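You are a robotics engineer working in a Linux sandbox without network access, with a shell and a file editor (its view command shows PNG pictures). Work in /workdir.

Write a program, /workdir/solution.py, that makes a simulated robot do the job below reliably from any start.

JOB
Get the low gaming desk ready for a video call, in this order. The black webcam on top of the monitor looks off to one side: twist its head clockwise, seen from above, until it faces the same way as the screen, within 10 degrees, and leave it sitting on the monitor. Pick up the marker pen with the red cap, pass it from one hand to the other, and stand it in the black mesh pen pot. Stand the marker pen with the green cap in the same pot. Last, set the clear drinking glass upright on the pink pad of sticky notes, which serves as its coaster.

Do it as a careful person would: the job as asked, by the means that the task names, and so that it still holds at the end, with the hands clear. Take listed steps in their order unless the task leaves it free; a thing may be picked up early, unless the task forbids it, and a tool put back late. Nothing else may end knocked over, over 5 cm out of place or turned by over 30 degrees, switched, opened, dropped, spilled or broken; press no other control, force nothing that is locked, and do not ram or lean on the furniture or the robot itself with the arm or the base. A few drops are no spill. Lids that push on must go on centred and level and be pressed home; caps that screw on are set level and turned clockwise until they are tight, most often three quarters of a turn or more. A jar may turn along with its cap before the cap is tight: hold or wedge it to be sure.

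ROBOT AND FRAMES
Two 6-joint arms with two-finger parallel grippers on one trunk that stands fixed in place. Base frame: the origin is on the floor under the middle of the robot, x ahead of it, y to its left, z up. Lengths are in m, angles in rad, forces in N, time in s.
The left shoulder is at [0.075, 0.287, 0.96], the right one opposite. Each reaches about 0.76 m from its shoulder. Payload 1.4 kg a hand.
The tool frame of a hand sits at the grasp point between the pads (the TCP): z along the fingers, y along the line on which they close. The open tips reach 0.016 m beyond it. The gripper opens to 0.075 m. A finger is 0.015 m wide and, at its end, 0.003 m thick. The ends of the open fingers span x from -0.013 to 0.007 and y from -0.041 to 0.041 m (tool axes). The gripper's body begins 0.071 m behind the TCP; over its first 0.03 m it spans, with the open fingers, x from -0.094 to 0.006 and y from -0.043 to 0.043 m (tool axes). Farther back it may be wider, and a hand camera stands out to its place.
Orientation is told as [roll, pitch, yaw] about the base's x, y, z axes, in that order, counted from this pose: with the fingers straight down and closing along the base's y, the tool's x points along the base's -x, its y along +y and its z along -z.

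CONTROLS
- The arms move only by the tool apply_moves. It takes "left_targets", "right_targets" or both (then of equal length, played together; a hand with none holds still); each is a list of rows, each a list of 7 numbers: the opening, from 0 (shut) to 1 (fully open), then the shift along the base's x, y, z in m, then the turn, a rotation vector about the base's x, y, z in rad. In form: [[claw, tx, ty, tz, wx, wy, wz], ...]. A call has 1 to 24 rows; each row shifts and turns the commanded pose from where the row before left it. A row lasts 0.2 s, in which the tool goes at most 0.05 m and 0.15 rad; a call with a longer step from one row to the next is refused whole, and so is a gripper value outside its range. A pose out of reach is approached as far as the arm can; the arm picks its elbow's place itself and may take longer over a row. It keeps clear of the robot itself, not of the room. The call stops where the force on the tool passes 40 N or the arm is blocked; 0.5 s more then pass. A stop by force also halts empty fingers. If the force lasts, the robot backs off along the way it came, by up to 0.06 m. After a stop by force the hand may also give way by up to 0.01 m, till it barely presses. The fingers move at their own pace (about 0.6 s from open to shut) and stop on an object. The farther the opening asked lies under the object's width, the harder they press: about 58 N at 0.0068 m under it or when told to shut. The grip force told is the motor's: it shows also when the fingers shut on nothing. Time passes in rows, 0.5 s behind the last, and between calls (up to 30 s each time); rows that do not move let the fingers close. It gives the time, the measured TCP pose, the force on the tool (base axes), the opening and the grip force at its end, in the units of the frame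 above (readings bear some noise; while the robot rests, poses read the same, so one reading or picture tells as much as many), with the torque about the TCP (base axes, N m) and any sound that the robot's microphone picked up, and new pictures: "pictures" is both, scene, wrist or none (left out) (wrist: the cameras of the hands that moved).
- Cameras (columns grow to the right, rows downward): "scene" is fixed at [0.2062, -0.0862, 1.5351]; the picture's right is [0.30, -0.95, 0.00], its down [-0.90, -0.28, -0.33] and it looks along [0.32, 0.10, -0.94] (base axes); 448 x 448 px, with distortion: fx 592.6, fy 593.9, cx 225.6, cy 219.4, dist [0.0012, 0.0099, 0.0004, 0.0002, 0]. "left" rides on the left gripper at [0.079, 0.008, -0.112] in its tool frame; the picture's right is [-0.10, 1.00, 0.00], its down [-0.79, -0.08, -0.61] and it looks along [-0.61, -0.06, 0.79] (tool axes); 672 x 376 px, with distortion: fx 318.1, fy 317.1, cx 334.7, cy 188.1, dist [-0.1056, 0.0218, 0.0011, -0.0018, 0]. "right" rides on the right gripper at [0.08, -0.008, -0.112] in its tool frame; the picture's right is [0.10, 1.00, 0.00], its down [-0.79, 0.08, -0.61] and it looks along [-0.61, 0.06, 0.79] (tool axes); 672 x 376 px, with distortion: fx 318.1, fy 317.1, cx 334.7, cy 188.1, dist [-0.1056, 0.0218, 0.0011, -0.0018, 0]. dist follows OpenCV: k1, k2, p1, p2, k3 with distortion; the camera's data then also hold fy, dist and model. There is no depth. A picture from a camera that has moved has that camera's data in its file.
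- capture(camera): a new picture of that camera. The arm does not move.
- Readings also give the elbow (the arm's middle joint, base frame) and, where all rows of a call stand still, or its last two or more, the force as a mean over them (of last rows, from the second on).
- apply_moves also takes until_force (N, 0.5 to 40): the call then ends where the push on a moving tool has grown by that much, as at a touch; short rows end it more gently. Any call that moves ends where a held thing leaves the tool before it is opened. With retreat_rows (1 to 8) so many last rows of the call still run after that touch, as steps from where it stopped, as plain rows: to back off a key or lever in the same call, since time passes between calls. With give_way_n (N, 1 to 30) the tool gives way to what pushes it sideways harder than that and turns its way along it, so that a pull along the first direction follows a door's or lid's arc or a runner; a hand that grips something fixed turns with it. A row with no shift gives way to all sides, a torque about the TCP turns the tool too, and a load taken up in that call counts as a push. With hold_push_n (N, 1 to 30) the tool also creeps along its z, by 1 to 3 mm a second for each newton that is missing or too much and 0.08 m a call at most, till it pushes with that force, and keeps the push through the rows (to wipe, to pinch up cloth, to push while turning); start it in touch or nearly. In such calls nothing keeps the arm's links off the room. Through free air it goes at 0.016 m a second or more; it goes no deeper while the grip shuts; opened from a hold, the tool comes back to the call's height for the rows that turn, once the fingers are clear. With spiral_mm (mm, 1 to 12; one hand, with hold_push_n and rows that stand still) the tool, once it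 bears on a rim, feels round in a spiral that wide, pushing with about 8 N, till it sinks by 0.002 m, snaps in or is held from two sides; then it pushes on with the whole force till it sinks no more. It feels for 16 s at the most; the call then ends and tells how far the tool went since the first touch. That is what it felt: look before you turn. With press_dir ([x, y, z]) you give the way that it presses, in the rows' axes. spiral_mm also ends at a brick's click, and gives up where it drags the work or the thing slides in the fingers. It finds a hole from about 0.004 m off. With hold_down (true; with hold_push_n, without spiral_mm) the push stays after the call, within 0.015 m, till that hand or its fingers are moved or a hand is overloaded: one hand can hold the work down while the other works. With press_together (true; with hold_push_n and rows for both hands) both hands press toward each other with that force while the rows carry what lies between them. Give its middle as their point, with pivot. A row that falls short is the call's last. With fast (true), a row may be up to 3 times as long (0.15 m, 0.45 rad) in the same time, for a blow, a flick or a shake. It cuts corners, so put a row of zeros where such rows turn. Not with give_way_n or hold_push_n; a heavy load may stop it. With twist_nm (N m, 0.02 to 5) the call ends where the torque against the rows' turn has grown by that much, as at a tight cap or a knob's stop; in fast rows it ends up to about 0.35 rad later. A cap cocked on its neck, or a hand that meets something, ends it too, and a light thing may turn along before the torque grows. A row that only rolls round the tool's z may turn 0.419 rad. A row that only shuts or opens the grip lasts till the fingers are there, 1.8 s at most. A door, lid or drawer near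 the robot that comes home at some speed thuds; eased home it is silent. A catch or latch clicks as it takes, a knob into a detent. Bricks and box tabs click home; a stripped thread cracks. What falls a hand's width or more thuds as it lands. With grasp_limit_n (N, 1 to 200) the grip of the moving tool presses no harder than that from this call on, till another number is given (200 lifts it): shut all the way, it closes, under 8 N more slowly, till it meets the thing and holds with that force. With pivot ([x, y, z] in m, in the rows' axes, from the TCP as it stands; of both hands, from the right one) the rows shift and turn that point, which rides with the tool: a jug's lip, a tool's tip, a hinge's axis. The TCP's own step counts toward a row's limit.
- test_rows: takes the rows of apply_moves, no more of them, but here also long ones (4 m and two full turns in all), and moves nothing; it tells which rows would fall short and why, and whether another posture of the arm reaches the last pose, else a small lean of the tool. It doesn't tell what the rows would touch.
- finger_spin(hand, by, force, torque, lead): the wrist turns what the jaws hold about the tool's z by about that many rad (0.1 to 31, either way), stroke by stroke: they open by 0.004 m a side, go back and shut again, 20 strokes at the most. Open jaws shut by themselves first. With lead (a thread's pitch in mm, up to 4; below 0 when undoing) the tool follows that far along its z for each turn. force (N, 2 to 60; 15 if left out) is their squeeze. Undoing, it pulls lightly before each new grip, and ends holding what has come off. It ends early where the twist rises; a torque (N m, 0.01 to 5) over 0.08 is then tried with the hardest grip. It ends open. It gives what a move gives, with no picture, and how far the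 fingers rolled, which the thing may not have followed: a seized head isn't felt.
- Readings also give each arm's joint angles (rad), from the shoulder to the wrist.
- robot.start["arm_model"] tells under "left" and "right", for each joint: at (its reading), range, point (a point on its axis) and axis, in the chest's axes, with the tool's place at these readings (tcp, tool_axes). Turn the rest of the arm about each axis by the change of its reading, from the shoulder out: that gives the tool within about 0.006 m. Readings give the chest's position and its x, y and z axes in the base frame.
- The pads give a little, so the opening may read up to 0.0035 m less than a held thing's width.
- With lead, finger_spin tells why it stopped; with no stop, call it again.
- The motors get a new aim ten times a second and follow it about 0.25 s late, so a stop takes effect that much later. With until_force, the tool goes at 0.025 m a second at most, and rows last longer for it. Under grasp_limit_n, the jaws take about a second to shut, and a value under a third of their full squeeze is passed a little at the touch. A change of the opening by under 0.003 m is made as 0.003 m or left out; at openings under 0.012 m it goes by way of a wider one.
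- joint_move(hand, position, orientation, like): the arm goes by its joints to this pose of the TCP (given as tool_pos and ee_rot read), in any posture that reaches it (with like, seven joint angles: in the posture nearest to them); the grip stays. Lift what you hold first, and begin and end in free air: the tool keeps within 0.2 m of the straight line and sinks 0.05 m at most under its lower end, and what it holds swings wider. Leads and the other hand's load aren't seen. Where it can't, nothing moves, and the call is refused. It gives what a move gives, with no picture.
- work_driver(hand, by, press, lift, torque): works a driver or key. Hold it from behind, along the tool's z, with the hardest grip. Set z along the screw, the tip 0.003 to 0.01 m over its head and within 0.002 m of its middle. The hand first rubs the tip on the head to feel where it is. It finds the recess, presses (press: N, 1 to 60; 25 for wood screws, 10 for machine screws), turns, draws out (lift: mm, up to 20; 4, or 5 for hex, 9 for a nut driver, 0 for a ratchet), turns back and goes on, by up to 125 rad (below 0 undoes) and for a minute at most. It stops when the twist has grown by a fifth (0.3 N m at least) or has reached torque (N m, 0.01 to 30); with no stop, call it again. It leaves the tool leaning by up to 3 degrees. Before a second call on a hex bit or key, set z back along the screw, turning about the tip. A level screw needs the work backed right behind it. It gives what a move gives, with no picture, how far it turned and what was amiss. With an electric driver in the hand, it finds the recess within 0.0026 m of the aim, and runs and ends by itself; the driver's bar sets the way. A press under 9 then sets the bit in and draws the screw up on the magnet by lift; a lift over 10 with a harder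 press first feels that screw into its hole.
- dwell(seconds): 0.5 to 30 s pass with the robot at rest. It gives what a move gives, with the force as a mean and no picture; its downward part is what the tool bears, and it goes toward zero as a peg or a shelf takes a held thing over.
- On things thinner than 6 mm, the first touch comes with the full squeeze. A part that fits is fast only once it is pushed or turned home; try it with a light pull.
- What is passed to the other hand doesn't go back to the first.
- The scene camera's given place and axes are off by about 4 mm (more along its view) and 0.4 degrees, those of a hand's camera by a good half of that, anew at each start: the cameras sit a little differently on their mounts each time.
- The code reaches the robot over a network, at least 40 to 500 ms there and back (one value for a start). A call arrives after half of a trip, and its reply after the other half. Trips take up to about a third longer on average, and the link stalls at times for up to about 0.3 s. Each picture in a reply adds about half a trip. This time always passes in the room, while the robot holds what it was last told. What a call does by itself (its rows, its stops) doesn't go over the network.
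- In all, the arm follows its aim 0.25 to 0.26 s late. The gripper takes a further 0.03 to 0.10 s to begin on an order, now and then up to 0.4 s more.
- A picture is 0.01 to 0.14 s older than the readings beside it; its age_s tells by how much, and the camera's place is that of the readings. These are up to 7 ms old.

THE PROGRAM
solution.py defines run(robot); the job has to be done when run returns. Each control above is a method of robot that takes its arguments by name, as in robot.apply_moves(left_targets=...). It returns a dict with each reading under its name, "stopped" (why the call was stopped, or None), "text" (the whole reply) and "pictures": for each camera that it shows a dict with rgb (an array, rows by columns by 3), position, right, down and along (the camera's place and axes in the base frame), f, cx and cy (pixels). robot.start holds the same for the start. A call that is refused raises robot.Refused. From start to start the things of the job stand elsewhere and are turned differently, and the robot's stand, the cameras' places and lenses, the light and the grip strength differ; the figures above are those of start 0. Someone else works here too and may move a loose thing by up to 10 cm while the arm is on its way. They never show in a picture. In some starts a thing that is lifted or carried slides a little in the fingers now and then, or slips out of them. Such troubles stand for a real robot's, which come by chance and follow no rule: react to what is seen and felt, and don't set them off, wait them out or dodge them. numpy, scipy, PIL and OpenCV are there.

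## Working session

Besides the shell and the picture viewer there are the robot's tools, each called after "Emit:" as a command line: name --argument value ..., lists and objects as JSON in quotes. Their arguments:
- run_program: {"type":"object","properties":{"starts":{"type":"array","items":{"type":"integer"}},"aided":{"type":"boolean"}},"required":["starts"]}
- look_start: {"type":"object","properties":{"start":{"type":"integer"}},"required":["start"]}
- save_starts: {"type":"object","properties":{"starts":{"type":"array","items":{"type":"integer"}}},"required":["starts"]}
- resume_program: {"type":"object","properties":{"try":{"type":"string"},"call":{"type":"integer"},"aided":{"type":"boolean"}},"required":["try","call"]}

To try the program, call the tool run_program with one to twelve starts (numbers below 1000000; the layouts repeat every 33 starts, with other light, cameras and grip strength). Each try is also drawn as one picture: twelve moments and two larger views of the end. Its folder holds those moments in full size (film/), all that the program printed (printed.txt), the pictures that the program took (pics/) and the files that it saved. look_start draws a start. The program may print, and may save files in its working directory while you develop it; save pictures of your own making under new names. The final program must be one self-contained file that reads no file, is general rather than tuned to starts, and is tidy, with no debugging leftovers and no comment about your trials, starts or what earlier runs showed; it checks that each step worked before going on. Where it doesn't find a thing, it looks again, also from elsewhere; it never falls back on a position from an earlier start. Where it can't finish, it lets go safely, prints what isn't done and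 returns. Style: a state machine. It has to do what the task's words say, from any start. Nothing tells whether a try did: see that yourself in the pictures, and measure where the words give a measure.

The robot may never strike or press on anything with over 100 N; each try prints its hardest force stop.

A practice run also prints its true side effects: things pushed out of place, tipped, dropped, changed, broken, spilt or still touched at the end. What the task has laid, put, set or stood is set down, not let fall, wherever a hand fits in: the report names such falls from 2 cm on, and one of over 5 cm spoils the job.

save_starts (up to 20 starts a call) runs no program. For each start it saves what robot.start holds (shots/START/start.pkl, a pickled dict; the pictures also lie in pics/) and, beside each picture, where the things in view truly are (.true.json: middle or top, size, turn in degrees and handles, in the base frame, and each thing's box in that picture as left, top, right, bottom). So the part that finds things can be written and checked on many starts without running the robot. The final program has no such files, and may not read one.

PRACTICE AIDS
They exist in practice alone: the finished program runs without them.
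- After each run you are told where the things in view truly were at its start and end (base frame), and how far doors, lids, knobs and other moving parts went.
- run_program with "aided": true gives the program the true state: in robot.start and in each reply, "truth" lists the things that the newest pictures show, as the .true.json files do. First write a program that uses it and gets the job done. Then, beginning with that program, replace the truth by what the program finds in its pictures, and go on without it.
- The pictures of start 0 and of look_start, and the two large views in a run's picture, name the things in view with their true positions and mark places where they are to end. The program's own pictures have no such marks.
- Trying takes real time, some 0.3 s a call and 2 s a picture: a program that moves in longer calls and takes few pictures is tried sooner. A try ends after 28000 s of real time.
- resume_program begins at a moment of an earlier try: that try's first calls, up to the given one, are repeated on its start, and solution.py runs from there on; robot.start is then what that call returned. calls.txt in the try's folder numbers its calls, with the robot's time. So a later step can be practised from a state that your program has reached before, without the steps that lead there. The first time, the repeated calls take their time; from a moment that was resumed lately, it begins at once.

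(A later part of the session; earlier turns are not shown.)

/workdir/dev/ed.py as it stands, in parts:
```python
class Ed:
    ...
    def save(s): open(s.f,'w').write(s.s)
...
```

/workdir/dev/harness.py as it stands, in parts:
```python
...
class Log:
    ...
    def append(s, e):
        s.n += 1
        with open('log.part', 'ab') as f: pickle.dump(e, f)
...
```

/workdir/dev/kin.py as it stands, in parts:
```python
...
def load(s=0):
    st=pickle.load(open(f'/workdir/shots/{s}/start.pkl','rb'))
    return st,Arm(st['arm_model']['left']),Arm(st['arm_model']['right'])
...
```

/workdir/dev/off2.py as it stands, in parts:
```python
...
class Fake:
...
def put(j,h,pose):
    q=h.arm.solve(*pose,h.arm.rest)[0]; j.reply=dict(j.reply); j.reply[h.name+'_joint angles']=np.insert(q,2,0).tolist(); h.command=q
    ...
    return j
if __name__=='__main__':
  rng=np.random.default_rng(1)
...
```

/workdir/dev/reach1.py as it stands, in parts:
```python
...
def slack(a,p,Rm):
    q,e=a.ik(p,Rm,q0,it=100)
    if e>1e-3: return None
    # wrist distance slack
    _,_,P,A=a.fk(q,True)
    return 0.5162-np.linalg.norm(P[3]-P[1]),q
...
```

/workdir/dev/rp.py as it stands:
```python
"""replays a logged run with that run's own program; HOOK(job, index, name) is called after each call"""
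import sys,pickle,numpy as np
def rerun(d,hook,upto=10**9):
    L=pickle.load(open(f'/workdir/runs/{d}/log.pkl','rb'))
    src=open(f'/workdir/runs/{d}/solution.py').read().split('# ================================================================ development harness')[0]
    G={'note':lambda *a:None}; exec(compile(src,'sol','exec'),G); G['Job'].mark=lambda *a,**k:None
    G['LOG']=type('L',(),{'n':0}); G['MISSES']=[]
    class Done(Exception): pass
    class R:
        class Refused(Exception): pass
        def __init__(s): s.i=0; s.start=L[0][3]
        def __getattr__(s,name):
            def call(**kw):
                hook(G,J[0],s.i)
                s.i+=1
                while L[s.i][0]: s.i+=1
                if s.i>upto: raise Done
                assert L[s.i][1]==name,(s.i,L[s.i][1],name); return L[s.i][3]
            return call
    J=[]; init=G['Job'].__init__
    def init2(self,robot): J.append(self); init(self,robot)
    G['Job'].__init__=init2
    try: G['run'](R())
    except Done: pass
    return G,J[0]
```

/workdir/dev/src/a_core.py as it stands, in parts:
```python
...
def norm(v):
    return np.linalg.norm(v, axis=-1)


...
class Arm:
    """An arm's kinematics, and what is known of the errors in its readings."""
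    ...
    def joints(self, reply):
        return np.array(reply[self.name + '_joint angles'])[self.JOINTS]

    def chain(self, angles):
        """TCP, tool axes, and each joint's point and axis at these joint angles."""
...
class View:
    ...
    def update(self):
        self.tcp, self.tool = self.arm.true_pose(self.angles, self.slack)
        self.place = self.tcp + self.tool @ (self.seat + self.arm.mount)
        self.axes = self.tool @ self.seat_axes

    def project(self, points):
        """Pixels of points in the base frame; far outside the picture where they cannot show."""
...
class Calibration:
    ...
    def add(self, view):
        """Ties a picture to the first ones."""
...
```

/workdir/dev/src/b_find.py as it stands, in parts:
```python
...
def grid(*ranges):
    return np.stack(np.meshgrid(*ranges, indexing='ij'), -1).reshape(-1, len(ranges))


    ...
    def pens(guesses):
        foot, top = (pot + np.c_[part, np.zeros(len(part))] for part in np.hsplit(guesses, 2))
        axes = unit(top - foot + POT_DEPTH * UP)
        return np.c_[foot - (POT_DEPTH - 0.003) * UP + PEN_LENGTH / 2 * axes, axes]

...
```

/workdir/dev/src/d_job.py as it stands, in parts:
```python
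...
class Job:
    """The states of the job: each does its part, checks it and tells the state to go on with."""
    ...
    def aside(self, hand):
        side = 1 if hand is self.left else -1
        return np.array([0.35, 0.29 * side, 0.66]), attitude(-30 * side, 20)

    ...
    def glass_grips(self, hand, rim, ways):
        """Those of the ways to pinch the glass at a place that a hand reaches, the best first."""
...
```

```bash
cd /workdir/dev; grep -v "^seek\|^near\|^head\|^hold\|^way\|^pot\|^check" ../runs/022_start40/notes.txt | sed -n '/find_glass/,$p' | head -24 | cut -c1-200; grep -h "^plan" ../runs/0{17,19,20,22}_*/notes.txt | sort | uniq -c | sort -rn | head -60 | cut -c1-100; python3 - <<'E'
import json,glob
for s in range(33):
    th={}
    for f in glob.glob(f'/workdir/shots/{s}/pics/*.true.json'):
        for t in json.load(open(f))['things']: th.setdefault(t['name'],t)
    if s in(2,5,6,7,9,10,14,15): print(s,[(n,t['centre'],t.get('size'),t.get('yaw')) for n,t in th.items() if n in('keyboard','tumbler','pen pot','sticky notes')])
E
```

```text
== find_glass call 186
gfound r [ 222.9 -193.1  609. ] w 74.7 g 0.0 pen[290,-43,357] y-99 t0 tum[305,90,354] y-90 t0 sti[305,-145,313] y-90 t0
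== pick_glass call 201
plan left [ 0. 25.  7.] [263.6  53.7 404.2] 0.0
gat l [272.8 132.2 397.6] w 15.9 g 0.0 miss [-0.4  0.2 -0.4 -0.  -0.1  0. ] pen[290,-43,357] y-99 t0 tum[305,90,354] y-90 t0 sti[305,-145,313] y-90 t0
ggrip l [274.7 130.8 397.5] w 4.8 g 51.0 miss [-2.3  1.6 -0.3  0.2  0.1  0.1] pen[290,-43,357] y-99 t0 tum[304,91,355] y-93 t1 sti[305,-145,313] y-90 t0
gup l [272.6 132.6 417.1] w 4.8 g 50.6 miss [-0.2 -0.2  0.1  0.3  0.3  0.1] pen[290,-43,357] y-99 t0 tum[302,93,374] y-93 t1 sti[305,-145,313] y-90 t0
== set_glass call 282
ghover l [262.1  88.6 417.5] w 4.8 g 51.0 miss [-2.5  2.6 -0.3  0.6  0.3 -0.1] pen[290,-43,357] y-99 t0 tum[290,50,374] y-93 t1 sti[305,-145,313] y-90 t0
glow l [259.7  90.7 409.8] w 4.8 g 51.1 miss [-0.1  0.5 -0.6  0.2  0.1 -0.1] pen[290,-43,357] y-99 t0 tum[287,52,366] y-93 t1 sti[305,-145,313] y-90 t0
gdown l [260.5  91.2 398.1] w 4.8 g 50.7 miss [-0.9 -0.  -0.9  0.2  0.2 -0.1] pen[290,-43,357] y-99 t0 tum[288,52,355] y-93 t1 sti[305,-145,313] y-90 t0
grest l [259.6  90.6 397.6] w 4.8 g 50.9 miss [-0.1  0.6 -0.4  0.  -0.1  0. ] pen[290,-43,357] y-99 t0 tum[288,51,355] y-93 t1 sti[305,-145,313] y-90 t0
gout l [249.9  95.6 495. ] w 15.9 g 0.0 pen[290,-43,357] y-99 t0 tum[288,51,354] y-93 t0 sti[305,-145,313] y-90 t0
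== find_glass call 293
gfound r [ 222.2 -192.6  609.4] w 74.7 g 0.0 pen[290,-43,357] y-99 t0 tum[288,51,354] y-93 t0 sti[305,-145,313] y-90 t0
== pick_glass call 307
TROUBLE the glass cannot be brought to the pad
trouble l [350.4 290.9 660.6] w 75.0 g 0.1 mar[283,-45,374] y158 t60 mar[287,-24,378] y162 t67
trouble r [ 349.9 -290.5  659.8] w 74.7 g 0.1 mar[283,-45,374] y158 t60 mar[287,-24,378] y162 t67
trouble l [350.4 290.9 660.6] w 75.0 g 0.1 mar[283,-45,374] y158 t60 mar[287,-24,378] y162 t67
== recover call 363
== find_glass call 365
gfound r [ 221.2 -195.1  608.5] w 74.7 g 0.1 pen[290,-43,357] y-99 t0 tum[288,51,354] y-93 t0 sti[305,-145,313] y-90 t0
== pick_glass call 379
      1 plan right [45. 35. -3.] [ 394.9 -140.3  409. ] 0.0
      1 plan right [45. 30.  7.] [ 348.7 -137.5  410.9] 0.0
      1 plan right [45. 30.  0.] [ 329.4 -147.   410.8] [ 0. 30.  0.]
      1 plan right [45. 25.  7.] [ 329.9 -158.5  411.9] 0.0
      1 plan right [45. 25.  0.] [ 330.2 -158.5  411.9] [ 0. 25.  0.]
      1 plan right [45. 25.  0.] [ 330.1 -158.6  411.9] [ 0. 25.  0.]
      1 plan right [45. 25.  0.] [ 329.9 -158.7  411.9] [ 0. 25.  0.]
      1 plan right [45. 25.  0.] [ 329.8 -158.6  411.9] [ 0. 25.  0.]
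      1 plan right [45. 20.  0.] [ 330.1 -158.6  411.9] [ 0. 20.  0.]
      1 plan right [45. 20.  0.] [ 295.1 -146.   412. ] [ 0. 20.  0.]
      1 plan right [45. 20.  0.] [ 293.3 -206.2  410. ] [ 0. 20.  0.]
      1 plan right [45. 20.  0.] [ 277.7 -153.3  412.2] [ 0. 20.  0.]
      1 plan right [45. 15.  0.] [ 336.8 -185.2  409.8] [ 0. 15.  0.]
      1 plan right [37.5 35.   2. ] [ 396.4 -140.4  409.7] 0.0
      1 plan right [37.5 35.   2. ] [ 395.4 -140.4  410.9] 0.0
      1 plan right [30. 35.  7.] [ 382.7 -150.   411.7] 0.0
      1 plan right [30. 35.  7.] [ 382.6 -151.3  411.4] 0.0
      1 plan right [30. 35.  7.] [ 381.5 -150.8  411.8] 0.0
      1 plan right [30. 30.  0.] [ 348.3 -139.1  411.9] [ 0. 30.  0.]
      1 plan right [30. 30.  0.] [ 346.  -152.   408.9] [ 0. 30.  0.]
      1 plan right [30. 25.  0.] [ 334.1 -140.2  411.7] [ 0. 25.  0.]
      1 plan right [30. 20.  0.] [ 329.6 -159.4  411.9] [ 0. 20.  0.]
      1 plan right [15. 30.  0.] [ 383.  -152.1  410.1] [ 0. 30.  0.]
      1 plan right [15. 30.  0.] [ 317.6 -193.3  407.8] [ 0. 30.  0.]
      1 plan right [15. 30.  0.] [ 300.1 -187.5  410. ] [ 0. 30.  0.]
      1 plan right [15. 25.  0.] [ 298.6 -200.1  409.4] [ 0. 25.  0.]
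      1 plan right [-30.  30.   0.] [ 337.8 -201.5  408.8] [ 0. 30.  0.]
      1 plan right [ 0. 30.  0.] [ 356.1 -188.2  415. ] [ 0. 30.  0.]
      1 plan right [ 0. 30.  0.] [ 346.8 -186.9  411.3] [ 0. 30.  0.]
      1 plan right [ 0. 30.  0.] [ 344.  -187.8  409.8] [ 0. 30.  0.]
      1 plan right [ 0. 30.  0.] [ 339.5 -190.8  413.6] [ 0. 30.  0.]
      1 plan right [ 0. 30.  0.] [ 338.  -201.9  408.8] [ 0. 30.  0.]
      1 plan right [ 0. 30.  0.] [ 336.9 -182.9  408.5] [ 0. 30.  0.]
      1 plan right [ 0. 30.  0.] [ 336.4 -185.5  409.8] [ 0. 30.  0.]
      1 plan right [ 0. 30.  0.] [ 332.7 -192.3  408.4] [ 0. 30.  0.]
      1 plan right [ 0. 30.  0.] [ 293.8 -241.2  412. ] [ 0. 30.  0.]
      1 plan right [ 0. 30.  0.] [ 293.8 -241.1  411.8] [ 0. 30.  0.]
      1 plan right [ 0. 25.  0.] [ 293.  -206.4  410. ] [ 0. 25.  0.]
      1 plan right [ 0. 25.  0.] [ 288.5 -252.2  410.6] [ 0. 25.  0.]
      1 plan right [ 0. 20.  0.] [ 293.6 -206.3  410. ] [ 0. 20.  0.]
      1 plan right [ 0. 20.  0.] [ 291.8 -194.9  412.7] [ 0. 20.  0.]
      1 plan right [ 0. 20.  0.] [ 289.2 -192.9  412. ] [ 0. 20.  0.]
      1 plan right [ 0. 20.  0.] [ 288.  -192.9  413.2] [ 0. 20.  0.]
      1 plan right [ 0. 20.  0.] [ 282.5 -200.8  411.8] [ 0. 20.  0.]
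      1 plan right [ 0. 20.  0.] [ 279.3 -248.4  412.2] [ 0. 20.  0.]
      1 plan right [ 0. 15.  0.] [ 282.9 -193.5  412.3] [ 0. 15.  0.]
      1 plan left [ 0. 30.  7.] [387.3  53.5 401.4] 0.0
      1 plan left [ 0. 30.  7.] [386.5  54.2 401.7] 0.0
      1 plan left [ 0. 30.  7.] [386.2  53.8 401.8] 0.0
      1 plan left [ 0. 30.  7.] [379.9  60.  399.7] 0.0
      1 plan left [ 0. 30.  7.] [378.8  59.6 399. ] 0.0
      1 plan left [ 0. 30.  7.] [378.3  59.9 400.9] 0.0
      1 plan left [ 0. 30.  7.] [343.3  27.2 401.9] 0.0
      1 plan left [ 0. 30.  7.] [342.5  65.  400.9] 0.0
      1 plan left [ 0. 30.  0.] [388.6  53.  400.1] [ 0. 30.  0.]
      1 plan left [ 0. 30.  0.] [343.8  26.9 401.9] [ 0. 30.  0.]
      1 plan left [ 0. 30.  0.] [296.6  42.6 402. ] [ 0. 30.  0.]
      1 plan left [ 0. 30.  0.] [285.6  34.8 402.2] [ 0. 30.  0.]
      1 plan left [ 0. 25.  7.] [263.6  53.7 404.2] 0.0
2 [('pen pot', [0.395, -0.037, 0.357], [0.08, 0.08, 0.098], 178.0), ('tumbler', [0.405, 0.09, 0.354], [0.08, 0.078, 0.092], -90.0), ('sticky notes', [0.405, -0.145, 0.313], [0.076, 0.076, 0.01], -90.0)]
5 [('pen pot', [0.341, -0.035, 0.357], [0.08, 0.08, 0.098], 95.0), ('tumbler', [0.355, 0.09, 0.354], [0.08, 0.078, 0.092], -90.0), ('sticky notes', [0.355, -0.145, 0.313], [0.076, 0.076, 0.01], -90.0)]
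6 [('pen pot', [0.388, -0.033, 0.357], [0.08, 0.08, 0.098], 3.0), ('tumbler', [0.405, 0.09, 0.354], [0.08, 0.078, 0.092], -90.0), ('sticky notes', [0.405, -0.145, 0.313], [0.076, 0.076, 0.01], -90.0)]
7 [('pen pot', [0.29, -0.043, 0.357], [0.08, 0.08, 0.098], -99.0), ('tumbler', [0.305, 0.09, 0.354], [0.08, 0.078, 0.092], -90.0), ('sticky notes', [0.305, -0.145, 0.313], [0.076, 0.076, 0.01], -90.0)]
9 [('pen pot', [0.302, -0.05, 0.357], [0.08, 0.08, 0.098], -90.0), ('tumbler', [0.305, 0.09, 0.354], [0.08, 0.078, 0.092], -90.0), ('sticky notes', [0.305, -0.145, 0.313], [0.076, 0.076, 0.01], -90.0)]
10 [('pen pot', [0.352, -0.05, 0.357], [0.08, 0.08, 0.098], -90.0), ('tumbler', [0.355, 0.09, 0.354], [0.08, 0.078, 0.092], -90.0), ('sticky notes', [0.355, -0.145, 0.313], [0.076, 0.076, 0.01], -90.0)]
14 [('pen pot', [0.302, -0.05, 0.357], [0.08, 0.08, 0.098], -90.0), ('tumbler', [0.305, 0.09, 0.354], [0.08, 0.078, 0.092], -90.0), ('sticky notes', [0.305, -0.145, 0.313], [0.076, 0.076, 0.01], -90.0)]
15 [('pen pot', [0.352, -0.05, 0.357], [0.08, 0.08, 0.098], -90.0), ('tumbler', [0.355, 0.09, 0.354], [0.08, 0.078, 0.092], -90.0), ('sticky notes', [0.355, -0.145, 0.313], [0.076, 0.076, 0.01], -90.0)]
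```

```bash
cd /workdir/dev; cat > t17.py <<'E'
from rp import *
import copy
st={}
def hook(G,j,i):
    if i>=int(sys.argv[2]) and not st:
        st.update(arms={h.name:(h.arm.offsets.copy(),h.arm.shift.copy(),h.arm.slack.copy()) for h in(j.left,j.right)},**{k:copy.deepcopy(getattr(j,k)) for k in('level','glass','pot','pad','screen')},pens=[j.pens[G['red']],j.pens[G['green']]],start={k:v for k,v in j.robot.start.items() if k!='pictures'})
rerun(sys.argv[1],hook,int(sys.argv[2])+1)
pickle.dump(st,open(f'st_{sys.argv[1]}.pkl','wb')); print({k:v for k,v in st.items() if k!='start'})
E
python3 t17.py 022_start40 201
cat > t18.py <<'E'
src=open('off2.py').read().split("if __name__")[0]; exec(src)
def load(name):
    st=pickle.load(open(f'st_{name}.pkl','rb')); f=Fake(st['start']); j=f.job=Job(f)
    for h in(j.left,j.right): h.arm.offsets,h.arm.shift,_=st['arms'][h.name]; put(j,h,j.aside(h))
    for k in('level','glass','pot','pad','screen'): setattr(j,k,st[k])
    j.pens=dict(zip((red,green),st['pens'])); return j
if __name__=='__main__':
  N=[]; j=load(sys.argv[1]); g=j.glass.copy()
  for dx in(0.02,0.01,0,-0.01):
    for y in(0.088,0.095,0.105,0.115):
        p=np.r_[g[0]+dx,j.pot[1]+y,g[2]]
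        W=list(j.glass_grips(j.right,p,grid(np.arange(-45,61,7.5),np.arange(0,41,5),[0.007,0.002])))
        print(dx,y,round(1e3*(norm((p-j.pot)[:2])-0.079)),len(W),[w*[1,1,1e3] for w in W[:4]])
E
python3 t18.py 022_start40
```

```text
{'arms': {'left': (array([ 0.01556075,  0.01202429,  0.00706087,  0.03893939,  0.03965434,
       -0.0117806 ]), array([ 0.00124069,  0.00038817, -0.00205168]), array([-0.00102724,  0.0005989 , -0.00084278, -0.00010373, -0.00097715,
       -0.00024567])), 'right': (array([-0.00981022,  0.01624695,  0.01092774,  0.05099837, -0.01468969,
        0.07393778]), array([-0.00080689, -0.00062938, -0.00175736]), array([ 2.15345176e-03, -4.23140464e-03,  6.80817556e-05,  2.10569172e-03,
        1.23280927e-03,  8.86927054e-04]))}, 'level': np.float64(0.3122022207485934), 'glass': array([0.27857029, 0.09444758, 0.40420222]), 'pot': array([ 0.26268803, -0.03831761,  0.41020222]), 'pad': array([ 0.27653529, -0.14224385,  0.32220222, -0.01477348]), 'screen': array([0.47417548, 0.00248265, 0.53835639]), 'pens': [array([ 0.25538022, -0.04017734,  0.38012274, -0.4545271 ,  0.23895752,
        0.85808182]), array([ 0.26036691, -0.01546271,  0.38491964, -0.33068934,  0.16531942,
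        0.92914695])]}
0.02 0.088 16 38 [array([45., 30.,  7.]), array([52.5, 30. ,  7. ]), array([45., 25.,  7.]), array([37.5, 20. ,  7. ])]
0.02 0.095 23 17 [array([52.5, 30. ,  7. ]), array([60., 30.,  7.]), array([52.5, 25. ,  7. ]), array([60., 25.,  7.])]
0.02 0.105 32 3 [array([60., 30.,  2.]), array([60., 35.,  2.]), array([60., 40.,  2.])]
0.02 0.115 41 0 []
0.01 0.088 13 17 [array([52.5, 30. ,  7. ]), array([60., 30.,  7.]), array([52.5, 25. ,  7. ]), array([60., 25.,  7.])]
0.01 0.095 19 5 [array([60., 35.,  7.]), array([60., 30.,  2.]), array([60., 35.,  2.]), array([60., 25.,  2.])]
0.01 0.105 29 0 []
0.01 0.115 39 0 []
0 0.088 10 3 [array([60., 30.,  2.]), array([60., 35.,  2.]), array([60., 25.,  2.])]
0 0.095 17 0 []
0 0.105 27 0 []
0 0.115 37 0 []
-0.01 0.088 9 0 []
-0.01 0.095 16 0 []
-0.01 0.105 26 0 []
-0.01 0.115 36 0 []
```

```bash
cd /workdir/dev; cat > t19.py <<'E'
exec(open('lib.py').read())
np.set_printoptions(precision=3,suppress=True,linewidth=200)
out=[]
for d in sorted(glob.glob('/workdir/runs/01[3-9]*')+glob.glob('/workdir/runs/02*')):
    if not os.path.exists(d+'/log.pkl'): continue
    L=pickle.load(open(d+'/log.pkl','rb')); a=Arm('right',L[0][3]); best=[]
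    for i,(tag,name,kw,r) in enumerate(L):
        if name=='apply_moves' and 'right_targets' in kw:
            q=a.joints(r); P=a.chain(q)[2]; x,y,z=(np.linspace(*P[2:4],20)-a.chest).T
            dist=np.hypot(np.maximum(x-0.158,0),np.maximum(np.abs(z+0.118)-0.022,0))
            best.append((dist[0],dist.min(),i,q,P[2],r['right_wrist_force'],r['right_tool_pos']))
    b=min(best,key=lambda b:b[0]); 
    if b[0]<0.09: out.append((b[0],d.split('/')[-1],*b[1:]))
for o in sorted(out,key=lambda o:o[0]): print(round(o[0]*1e3,1),o[1],round(o[2]*1e3,1),*o[3:])
E
python3 t19.py
```

```text
58.7 015_start7 58.7 296 [ 0.955  1.902  1.091 -0.276  1.597  0.101] [ 0.216 -0.08   0.874] [-0.4, 1.2, 1.0] [0.3054, 0.0465, 0.4036]
60.8 017_start11 60.8 241 [ 0.946  1.899  1.155 -0.075  2.077  1.431] [ 0.218 -0.081  0.875] [-1.9, -0.7, 4.6] [0.319, -0.0137, 0.3978]
61.1 020_start26 61.1 203 [ 0.955  1.878  1.187 -0.182  1.838  0.92 ] [ 0.217 -0.078  0.88 ] [-2.3, -0.9, 3.2] [0.2921, 0.0102, 0.3982]
61.1 017_start12 61.1 207 [ 0.939  1.913  1.225 -0.389  1.854  0.583] [ 0.219 -0.083  0.871] [-2.6, -1.8, 3.4] [0.3078, -0.0005, 0.3907]
61.6 019_start15 61.6 214 [ 0.901  2.025  0.731 -0.07   1.728  0.414] [ 0.22  -0.098  0.844] [1.2, 0.7, -0.8] [0.362, 0.0668, 0.4056]
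62.3 019_start23 61.4 202 [ 0.96   1.859  1.232 -0.251  1.791  0.897] [ 0.217 -0.076  0.885] [0.5, 0.7, 1.7] [0.2873, 0.0195, 0.4024]
62.3 015_start10 62.3 219 [ 0.892  2.042  0.728 -0.033  1.761  0.569] [ 0.22  -0.101  0.84 ] [-3.9, -3.8, 8.0] [0.3557, 0.0538, 0.3965]
62.5 019_start20 62.5 215 [ 0.948  1.878  1.187 -0.187  1.836  0.965] [ 0.218 -0.079  0.88 ] [1.7, 0.3, -1.3] [0.2938, 0.0108, 0.3981]
63.5 019_start19 63.5 201 [ 0.916  1.95   1.031 -0.201  2.018  0.878] [ 0.222 -0.089  0.862] [-0.7, 0.2, 2.6] [0.3495, 0.0088, 0.3966]
64.1 020_start17 64.1 207 [ 0.939  1.881  1.134 -0.096  1.794  0.979] [ 0.22  -0.081  0.879] [-1.7, -2.2, 4.1] [0.2924, 0.0152, 0.4]
64.3 020_start21 64.3 222 [ 0.892  2.014  0.812 -0.202  1.71   0.335] [ 0.222 -0.099  0.847] [-2.8, -3.3, 7.2] [0.3652, 0.0638, 0.4029]
64.8 019_start18 64.8 213 [ 0.89   2.014  0.806 -0.284  1.587  0.017] [ 0.223 -0.099  0.847] [-2.8, -4.5, 5.1] [0.3722, 0.0828, 0.4111]
64.9 020_start24 64.9 376 [ 0.894  1.998  0.709 -0.171  1.56   0.016] [ 0.223 -0.097  0.851] [-6.4, -7.4, 13.8] [0.3827, 0.1056, 0.4309]
65.3 020_start30 65.2 205 [ 0.939  1.871  1.22  -0.251  1.791  0.885] [ 0.221 -0.08   0.882] [-1.7, -1.3, 3.8] [0.2929, 0.0133, 0.3995]
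65.3 020_start28 65.3 205 [ 0.934  1.88   1.201 -0.202  1.81   0.979] [ 0.221 -0.082  0.88 ] [-0.9, 0.0, 2.1] [0.293, 0.008, 0.3967]
66.4 019_start16 66.4 201 [ 0.906  1.936  1.08  -0.253  1.977  0.888] [ 0.224 -0.09   0.866] [-2.3, -2.3, 4.0] [0.3469, 0.0096, 0.3974]
66.4 017_start1 66.4 204 [ 0.901  1.953  1.164 -0.339  1.841  0.611] [ 0.224 -0.092  0.861] [-2.1, -0.6, 3.3] [0.3135, -0.0125, 0.3801]
67.7 019_start14 67.7 323 [ 0.916  1.894  1.127 -0.328  1.585  0.168] [ 0.225 -0.086  0.876] [-0.7, -2.3, -2.2] [0.3149, 0.0401, 0.405]
67.8 020_start32 67.8 214 [ 0.92   1.885  1.244 -0.384  1.777  0.613] [ 0.224 -0.084  0.879] [0.0, 1.7, -8.3] [0.3062, 0.0079, 0.3971]
68.0 020_start25 68.0 213 [ 0.904  1.92   1.127 -0.307  1.934  0.878] [ 0.226 -0.089  0.87 ] [0.4, 0.2, 1.4] [0.3405, 0.0127, 0.3979]
68.2 020_start29 68.2 210 [ 0.894  1.95   1.03  -0.183  1.988  0.881] [ 0.226 -0.093  0.862] [-2.2, -2.3, 5.3] [0.3514, 0.0046, 0.3957]
68.5 017_start8 67.1 184 [ 0.92   1.878  1.447 -0.552  1.951  0.85 ] [ 0.225 -0.084  0.88 ] [-2.3, -0.5, 5.2] [0.2941, -0.0444, 0.3933]
68.7 014_start7 46.2 744 [1.068 1.717 1.342 0.005 2.042 1.508] [ 0.195 -0.053  0.922] [-0.6, -1.7, 3.1] [0.2735, 0.0124, 0.4405]
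68.9 017_start5 68.9 208 [ 0.867  2.019  0.803 -0.15   1.717  0.422] [ 0.227 -0.103  0.846] [-1.8, -2.6, 5.7] [0.3658, 0.0501, 0.3985]
68.9 019_start8 67.5 201 [ 0.918  1.878  1.449 -0.553  1.944  0.855] [ 0.225 -0.084  0.88 ] [-0.4, -0.1, 3.5] [0.2941, -0.0434, 0.3932]
71.8 017_start0 71.8 213 [ 0.881  1.934  1.086 -0.264  1.927  0.778] [ 0.23  -0.094  0.866] [1.1, 1.9, -10.1] [0.3482, 0.0039, 0.3957]
72.4 020_start31 72.4 201 [ 0.869  1.963  1.016 -0.18   1.969  0.798] [ 0.23  -0.098  0.859] [-2.0, -2.5, 5.9] [0.3545, -0.0062, 0.391]
72.8 015_start2 72.8 322 [ 0.848  2.016  0.808 -0.052  1.925  0.836] [ 0.231 -0.106  0.846] [-3.4, -2.3, 4.5] [0.3792, 0.0203, 0.3967]
73.2 017_start3 73.2 208 [ 0.874  1.934  1.114 -0.297  1.909  0.82 ] [ 0.231 -0.096  0.866] [3.4, 3.6, -10.7] [0.3446, 0.0013, 0.393]
73.9 022_start24 62.6 110 [ 0.986  1.754  1.367 -0.178  2.154  1.382] [ 0.214 -0.067  0.912] [-0.9, -0.9, 2.6] [0.3184, -0.0104, 0.435]
75.9 017_start9 75.9 344 [ 0.864  1.925  1.049 -0.204  1.548  0.061] [ 0.234 -0.096  0.868] [0.5, 0.7, 1.6] [0.3246, 0.0197, 0.3975]
78.5 015_start3 78.5 205 [ 0.843  1.948  1.028 -0.164  1.833  0.812] [ 0.236 -0.102  0.863] [-3.1, -1.3, 4.8] [0.3454, 0.002, 0.3916]
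79.3 022_start40 54.5 175 [ 1.026  1.696  1.492 -0.262  2.004  1.176] [ 0.206 -0.059  0.927] [-1.2, -1.4, 5.5] [0.2775, -0.0046, 0.4394]
79.5 019_start4 77.0 206 [ 0.883  1.848  1.466 -0.529  1.829  0.771] [ 0.234 -0.088  0.888] [0.3, 0.2, -3.0] [0.2896, -0.0411, 0.3976]
79.8 017_start6 79.8 346 [ 0.81   2.019  0.838 -0.293  1.791  0.51 ] [ 0.238 -0.113  0.845] [-0.8, -1.8, 0.4] [0.4052, 0.0398, 0.4047]
80.6 019_start13 77.4 211 [ 0.887  1.833  1.452 -0.494  1.805  0.89 ] [ 0.234 -0.087  0.891] [-0.3, -0.4, -7.0] [0.2903, -0.0265, 0.4024]
80.7 022_start38 76.7 111 [0.922 1.784 1.262 0.066 2.136 1.534] [ 0.228 -0.079  0.904] [-1.0, -1.1, 2.0] [0.3228, -0.0397, 0.4278]
81.6 022_start39 81.6 349 [ 0.794  2.033  0.878 -0.45   1.677  0.253] [ 0.24  -0.117  0.843] [-4.4, -5.5, 9.4] [0.4079, 0.0439, 0.4037]
83.9 022_start72 83.9 346 [ 0.782  2.032  0.873 -0.438  1.67   0.257] [ 0.242 -0.119  0.842] [-4.3, -3.5, 7.5] [0.4116, 0.0417, 0.4045]
84.6 022_start105 84.6 349 [ 0.775  2.039  0.867 -0.442  1.66   0.239] [ 0.243 -0.121  0.841] [-1.2, -1.1, 4.6] [0.4121, 0.0384, 0.402]
87.2 018_start3 87.2 1 [ 0.843  1.85   1.154 -0.202  1.836  0.808] [ 0.242 -0.096  0.887] [1.9, 1.6, -7.0] [0.3484, 0.0049, 0.4137]
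87.3 022_start68 87.3 436 [ 0.757  2.044  0.829 -0.332  1.599  0.154] [ 0.245 -0.125  0.84 ] [-1.7, -1.1, 3.6] [0.4057, 0.0296, 0.3966]
89.2 022_start101 89.2 444 [ 0.75   2.037  0.843 -0.337  1.583  0.147] [ 0.247 -0.126  0.841] [-2.6, -3.3, 5.9] [0.4059, 0.0283, 0.3973]
```

```bash
cd /workdir/dev; python3 - <<'E'
from PIL import Image
import glob,json
ims=[Image.open(f'/workdir/shots/{s}/pics/000_scene.png').convert('RGB') for s in(7,9,14,5,6,2)]
W=Image.new('RGB',(448*3,448*2))
for i,m in enumerate(ims): W.paste(m,(448*(i%3),448*(i//3)))
W.save('a.png')
for s in(7,9,14,5,6,2):
    n=set()
    for f in glob.glob(f'/workdir/shots/{s}/pics/*.true.json'):
        for t in json.load(open(f))['things']: n.add(t['name'])
    print(s,n)
E
```

```text
7 {'marker pen', 'pen pot', 'sticky notes', 'webcam', 'tumbler', 'webcam head'}
9 {'marker pen', 'pen pot', 'sticky notes', 'webcam', 'tumbler', 'webcam head'}
14 {'marker pen', 'pen pot', 'sticky notes', 'webcam', 'tumbler', 'webcam head'}
5 {'marker pen', 'pen pot', 'sticky notes', 'webcam', 'tumbler', 'webcam head', 'extension lead plug'}
6 {'marker pen', 'pen pot', 'sticky notes', 'webcam', 'tumbler', 'webcam head', 'extension lead plug'}
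2 {'marker pen', 'pen pot', 'sticky notes', 'webcam', 'tumbler', 'webcam head'}
```

View /workdir/dev/a.png

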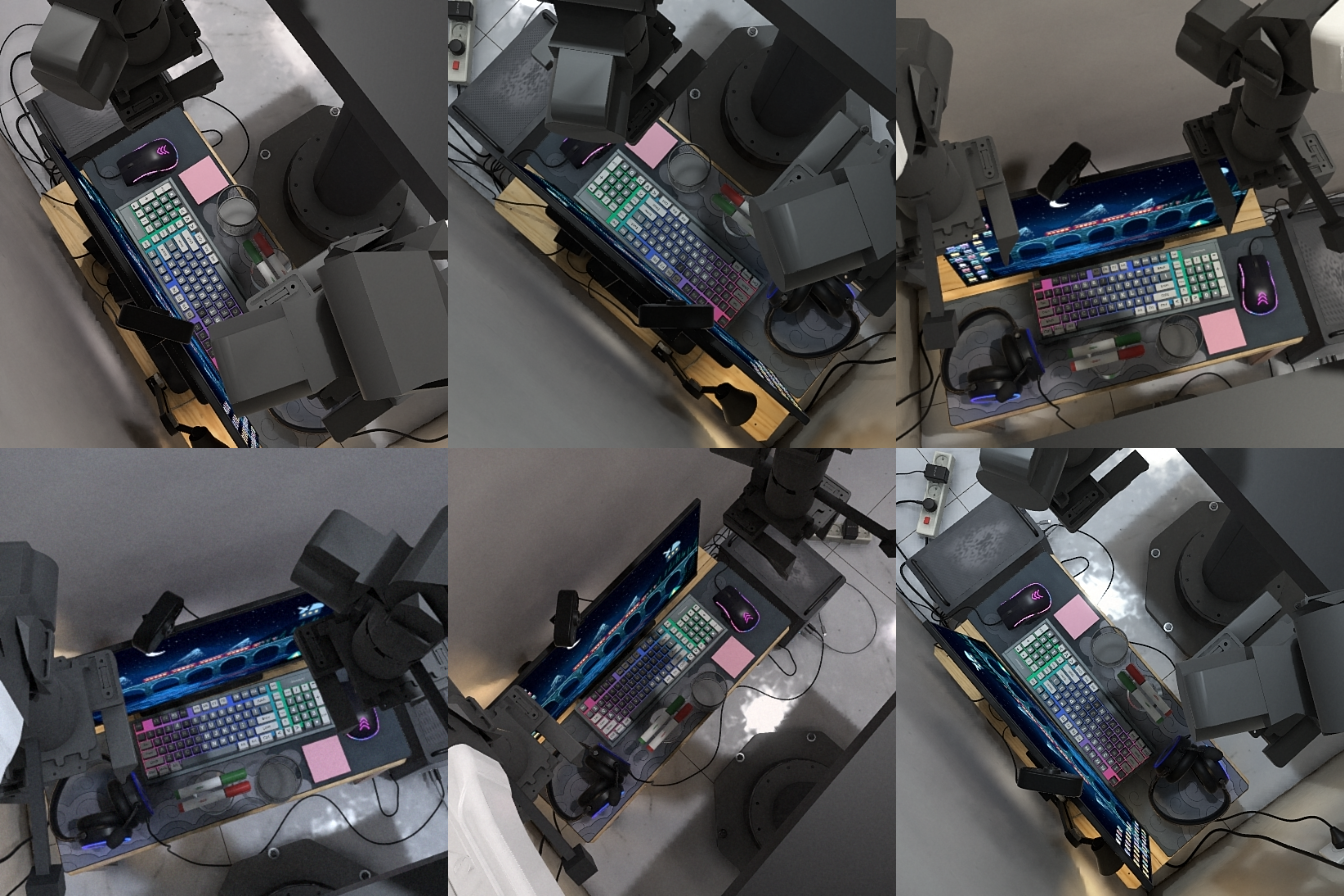

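```bash
cd /workdir/dev; cat > t20.py <<'E'
from rp import *
import cv2
out=[]
def hook(G,j,i):
    if i==199:
        for v in j.calibration.views[-4:]:
            im=cv2.resize(((v.rgb/255)**0.6*255).astype(np.uint8),None,fx=2,fy=2,interpolation=cv2.INTER_CUBIC)
            for dx,dz,col in((0.04,0,(0,255,0)),(0.05,0,(255,255,0)),(0.06,0,(255,0,0)),(-0.05,0,(0,255,255))):
                P=np.c_[np.full(30,j.glass[0]+dx),np.linspace(-0.2,0.15,30),np.full(30,j.level+dz)]
                for p in v.project(P)*2+0.5: cv2.circle(im,tuple(p.astype(int)),2,col,-1)
            out.append(im)
rerun('022_start40',hook,201)
cv2.imwrite('a.png',np.vstack([out[0][:560],out[1][:560]])[...,::-1])
E
python3 t20.py
```

```text
(no output)
```

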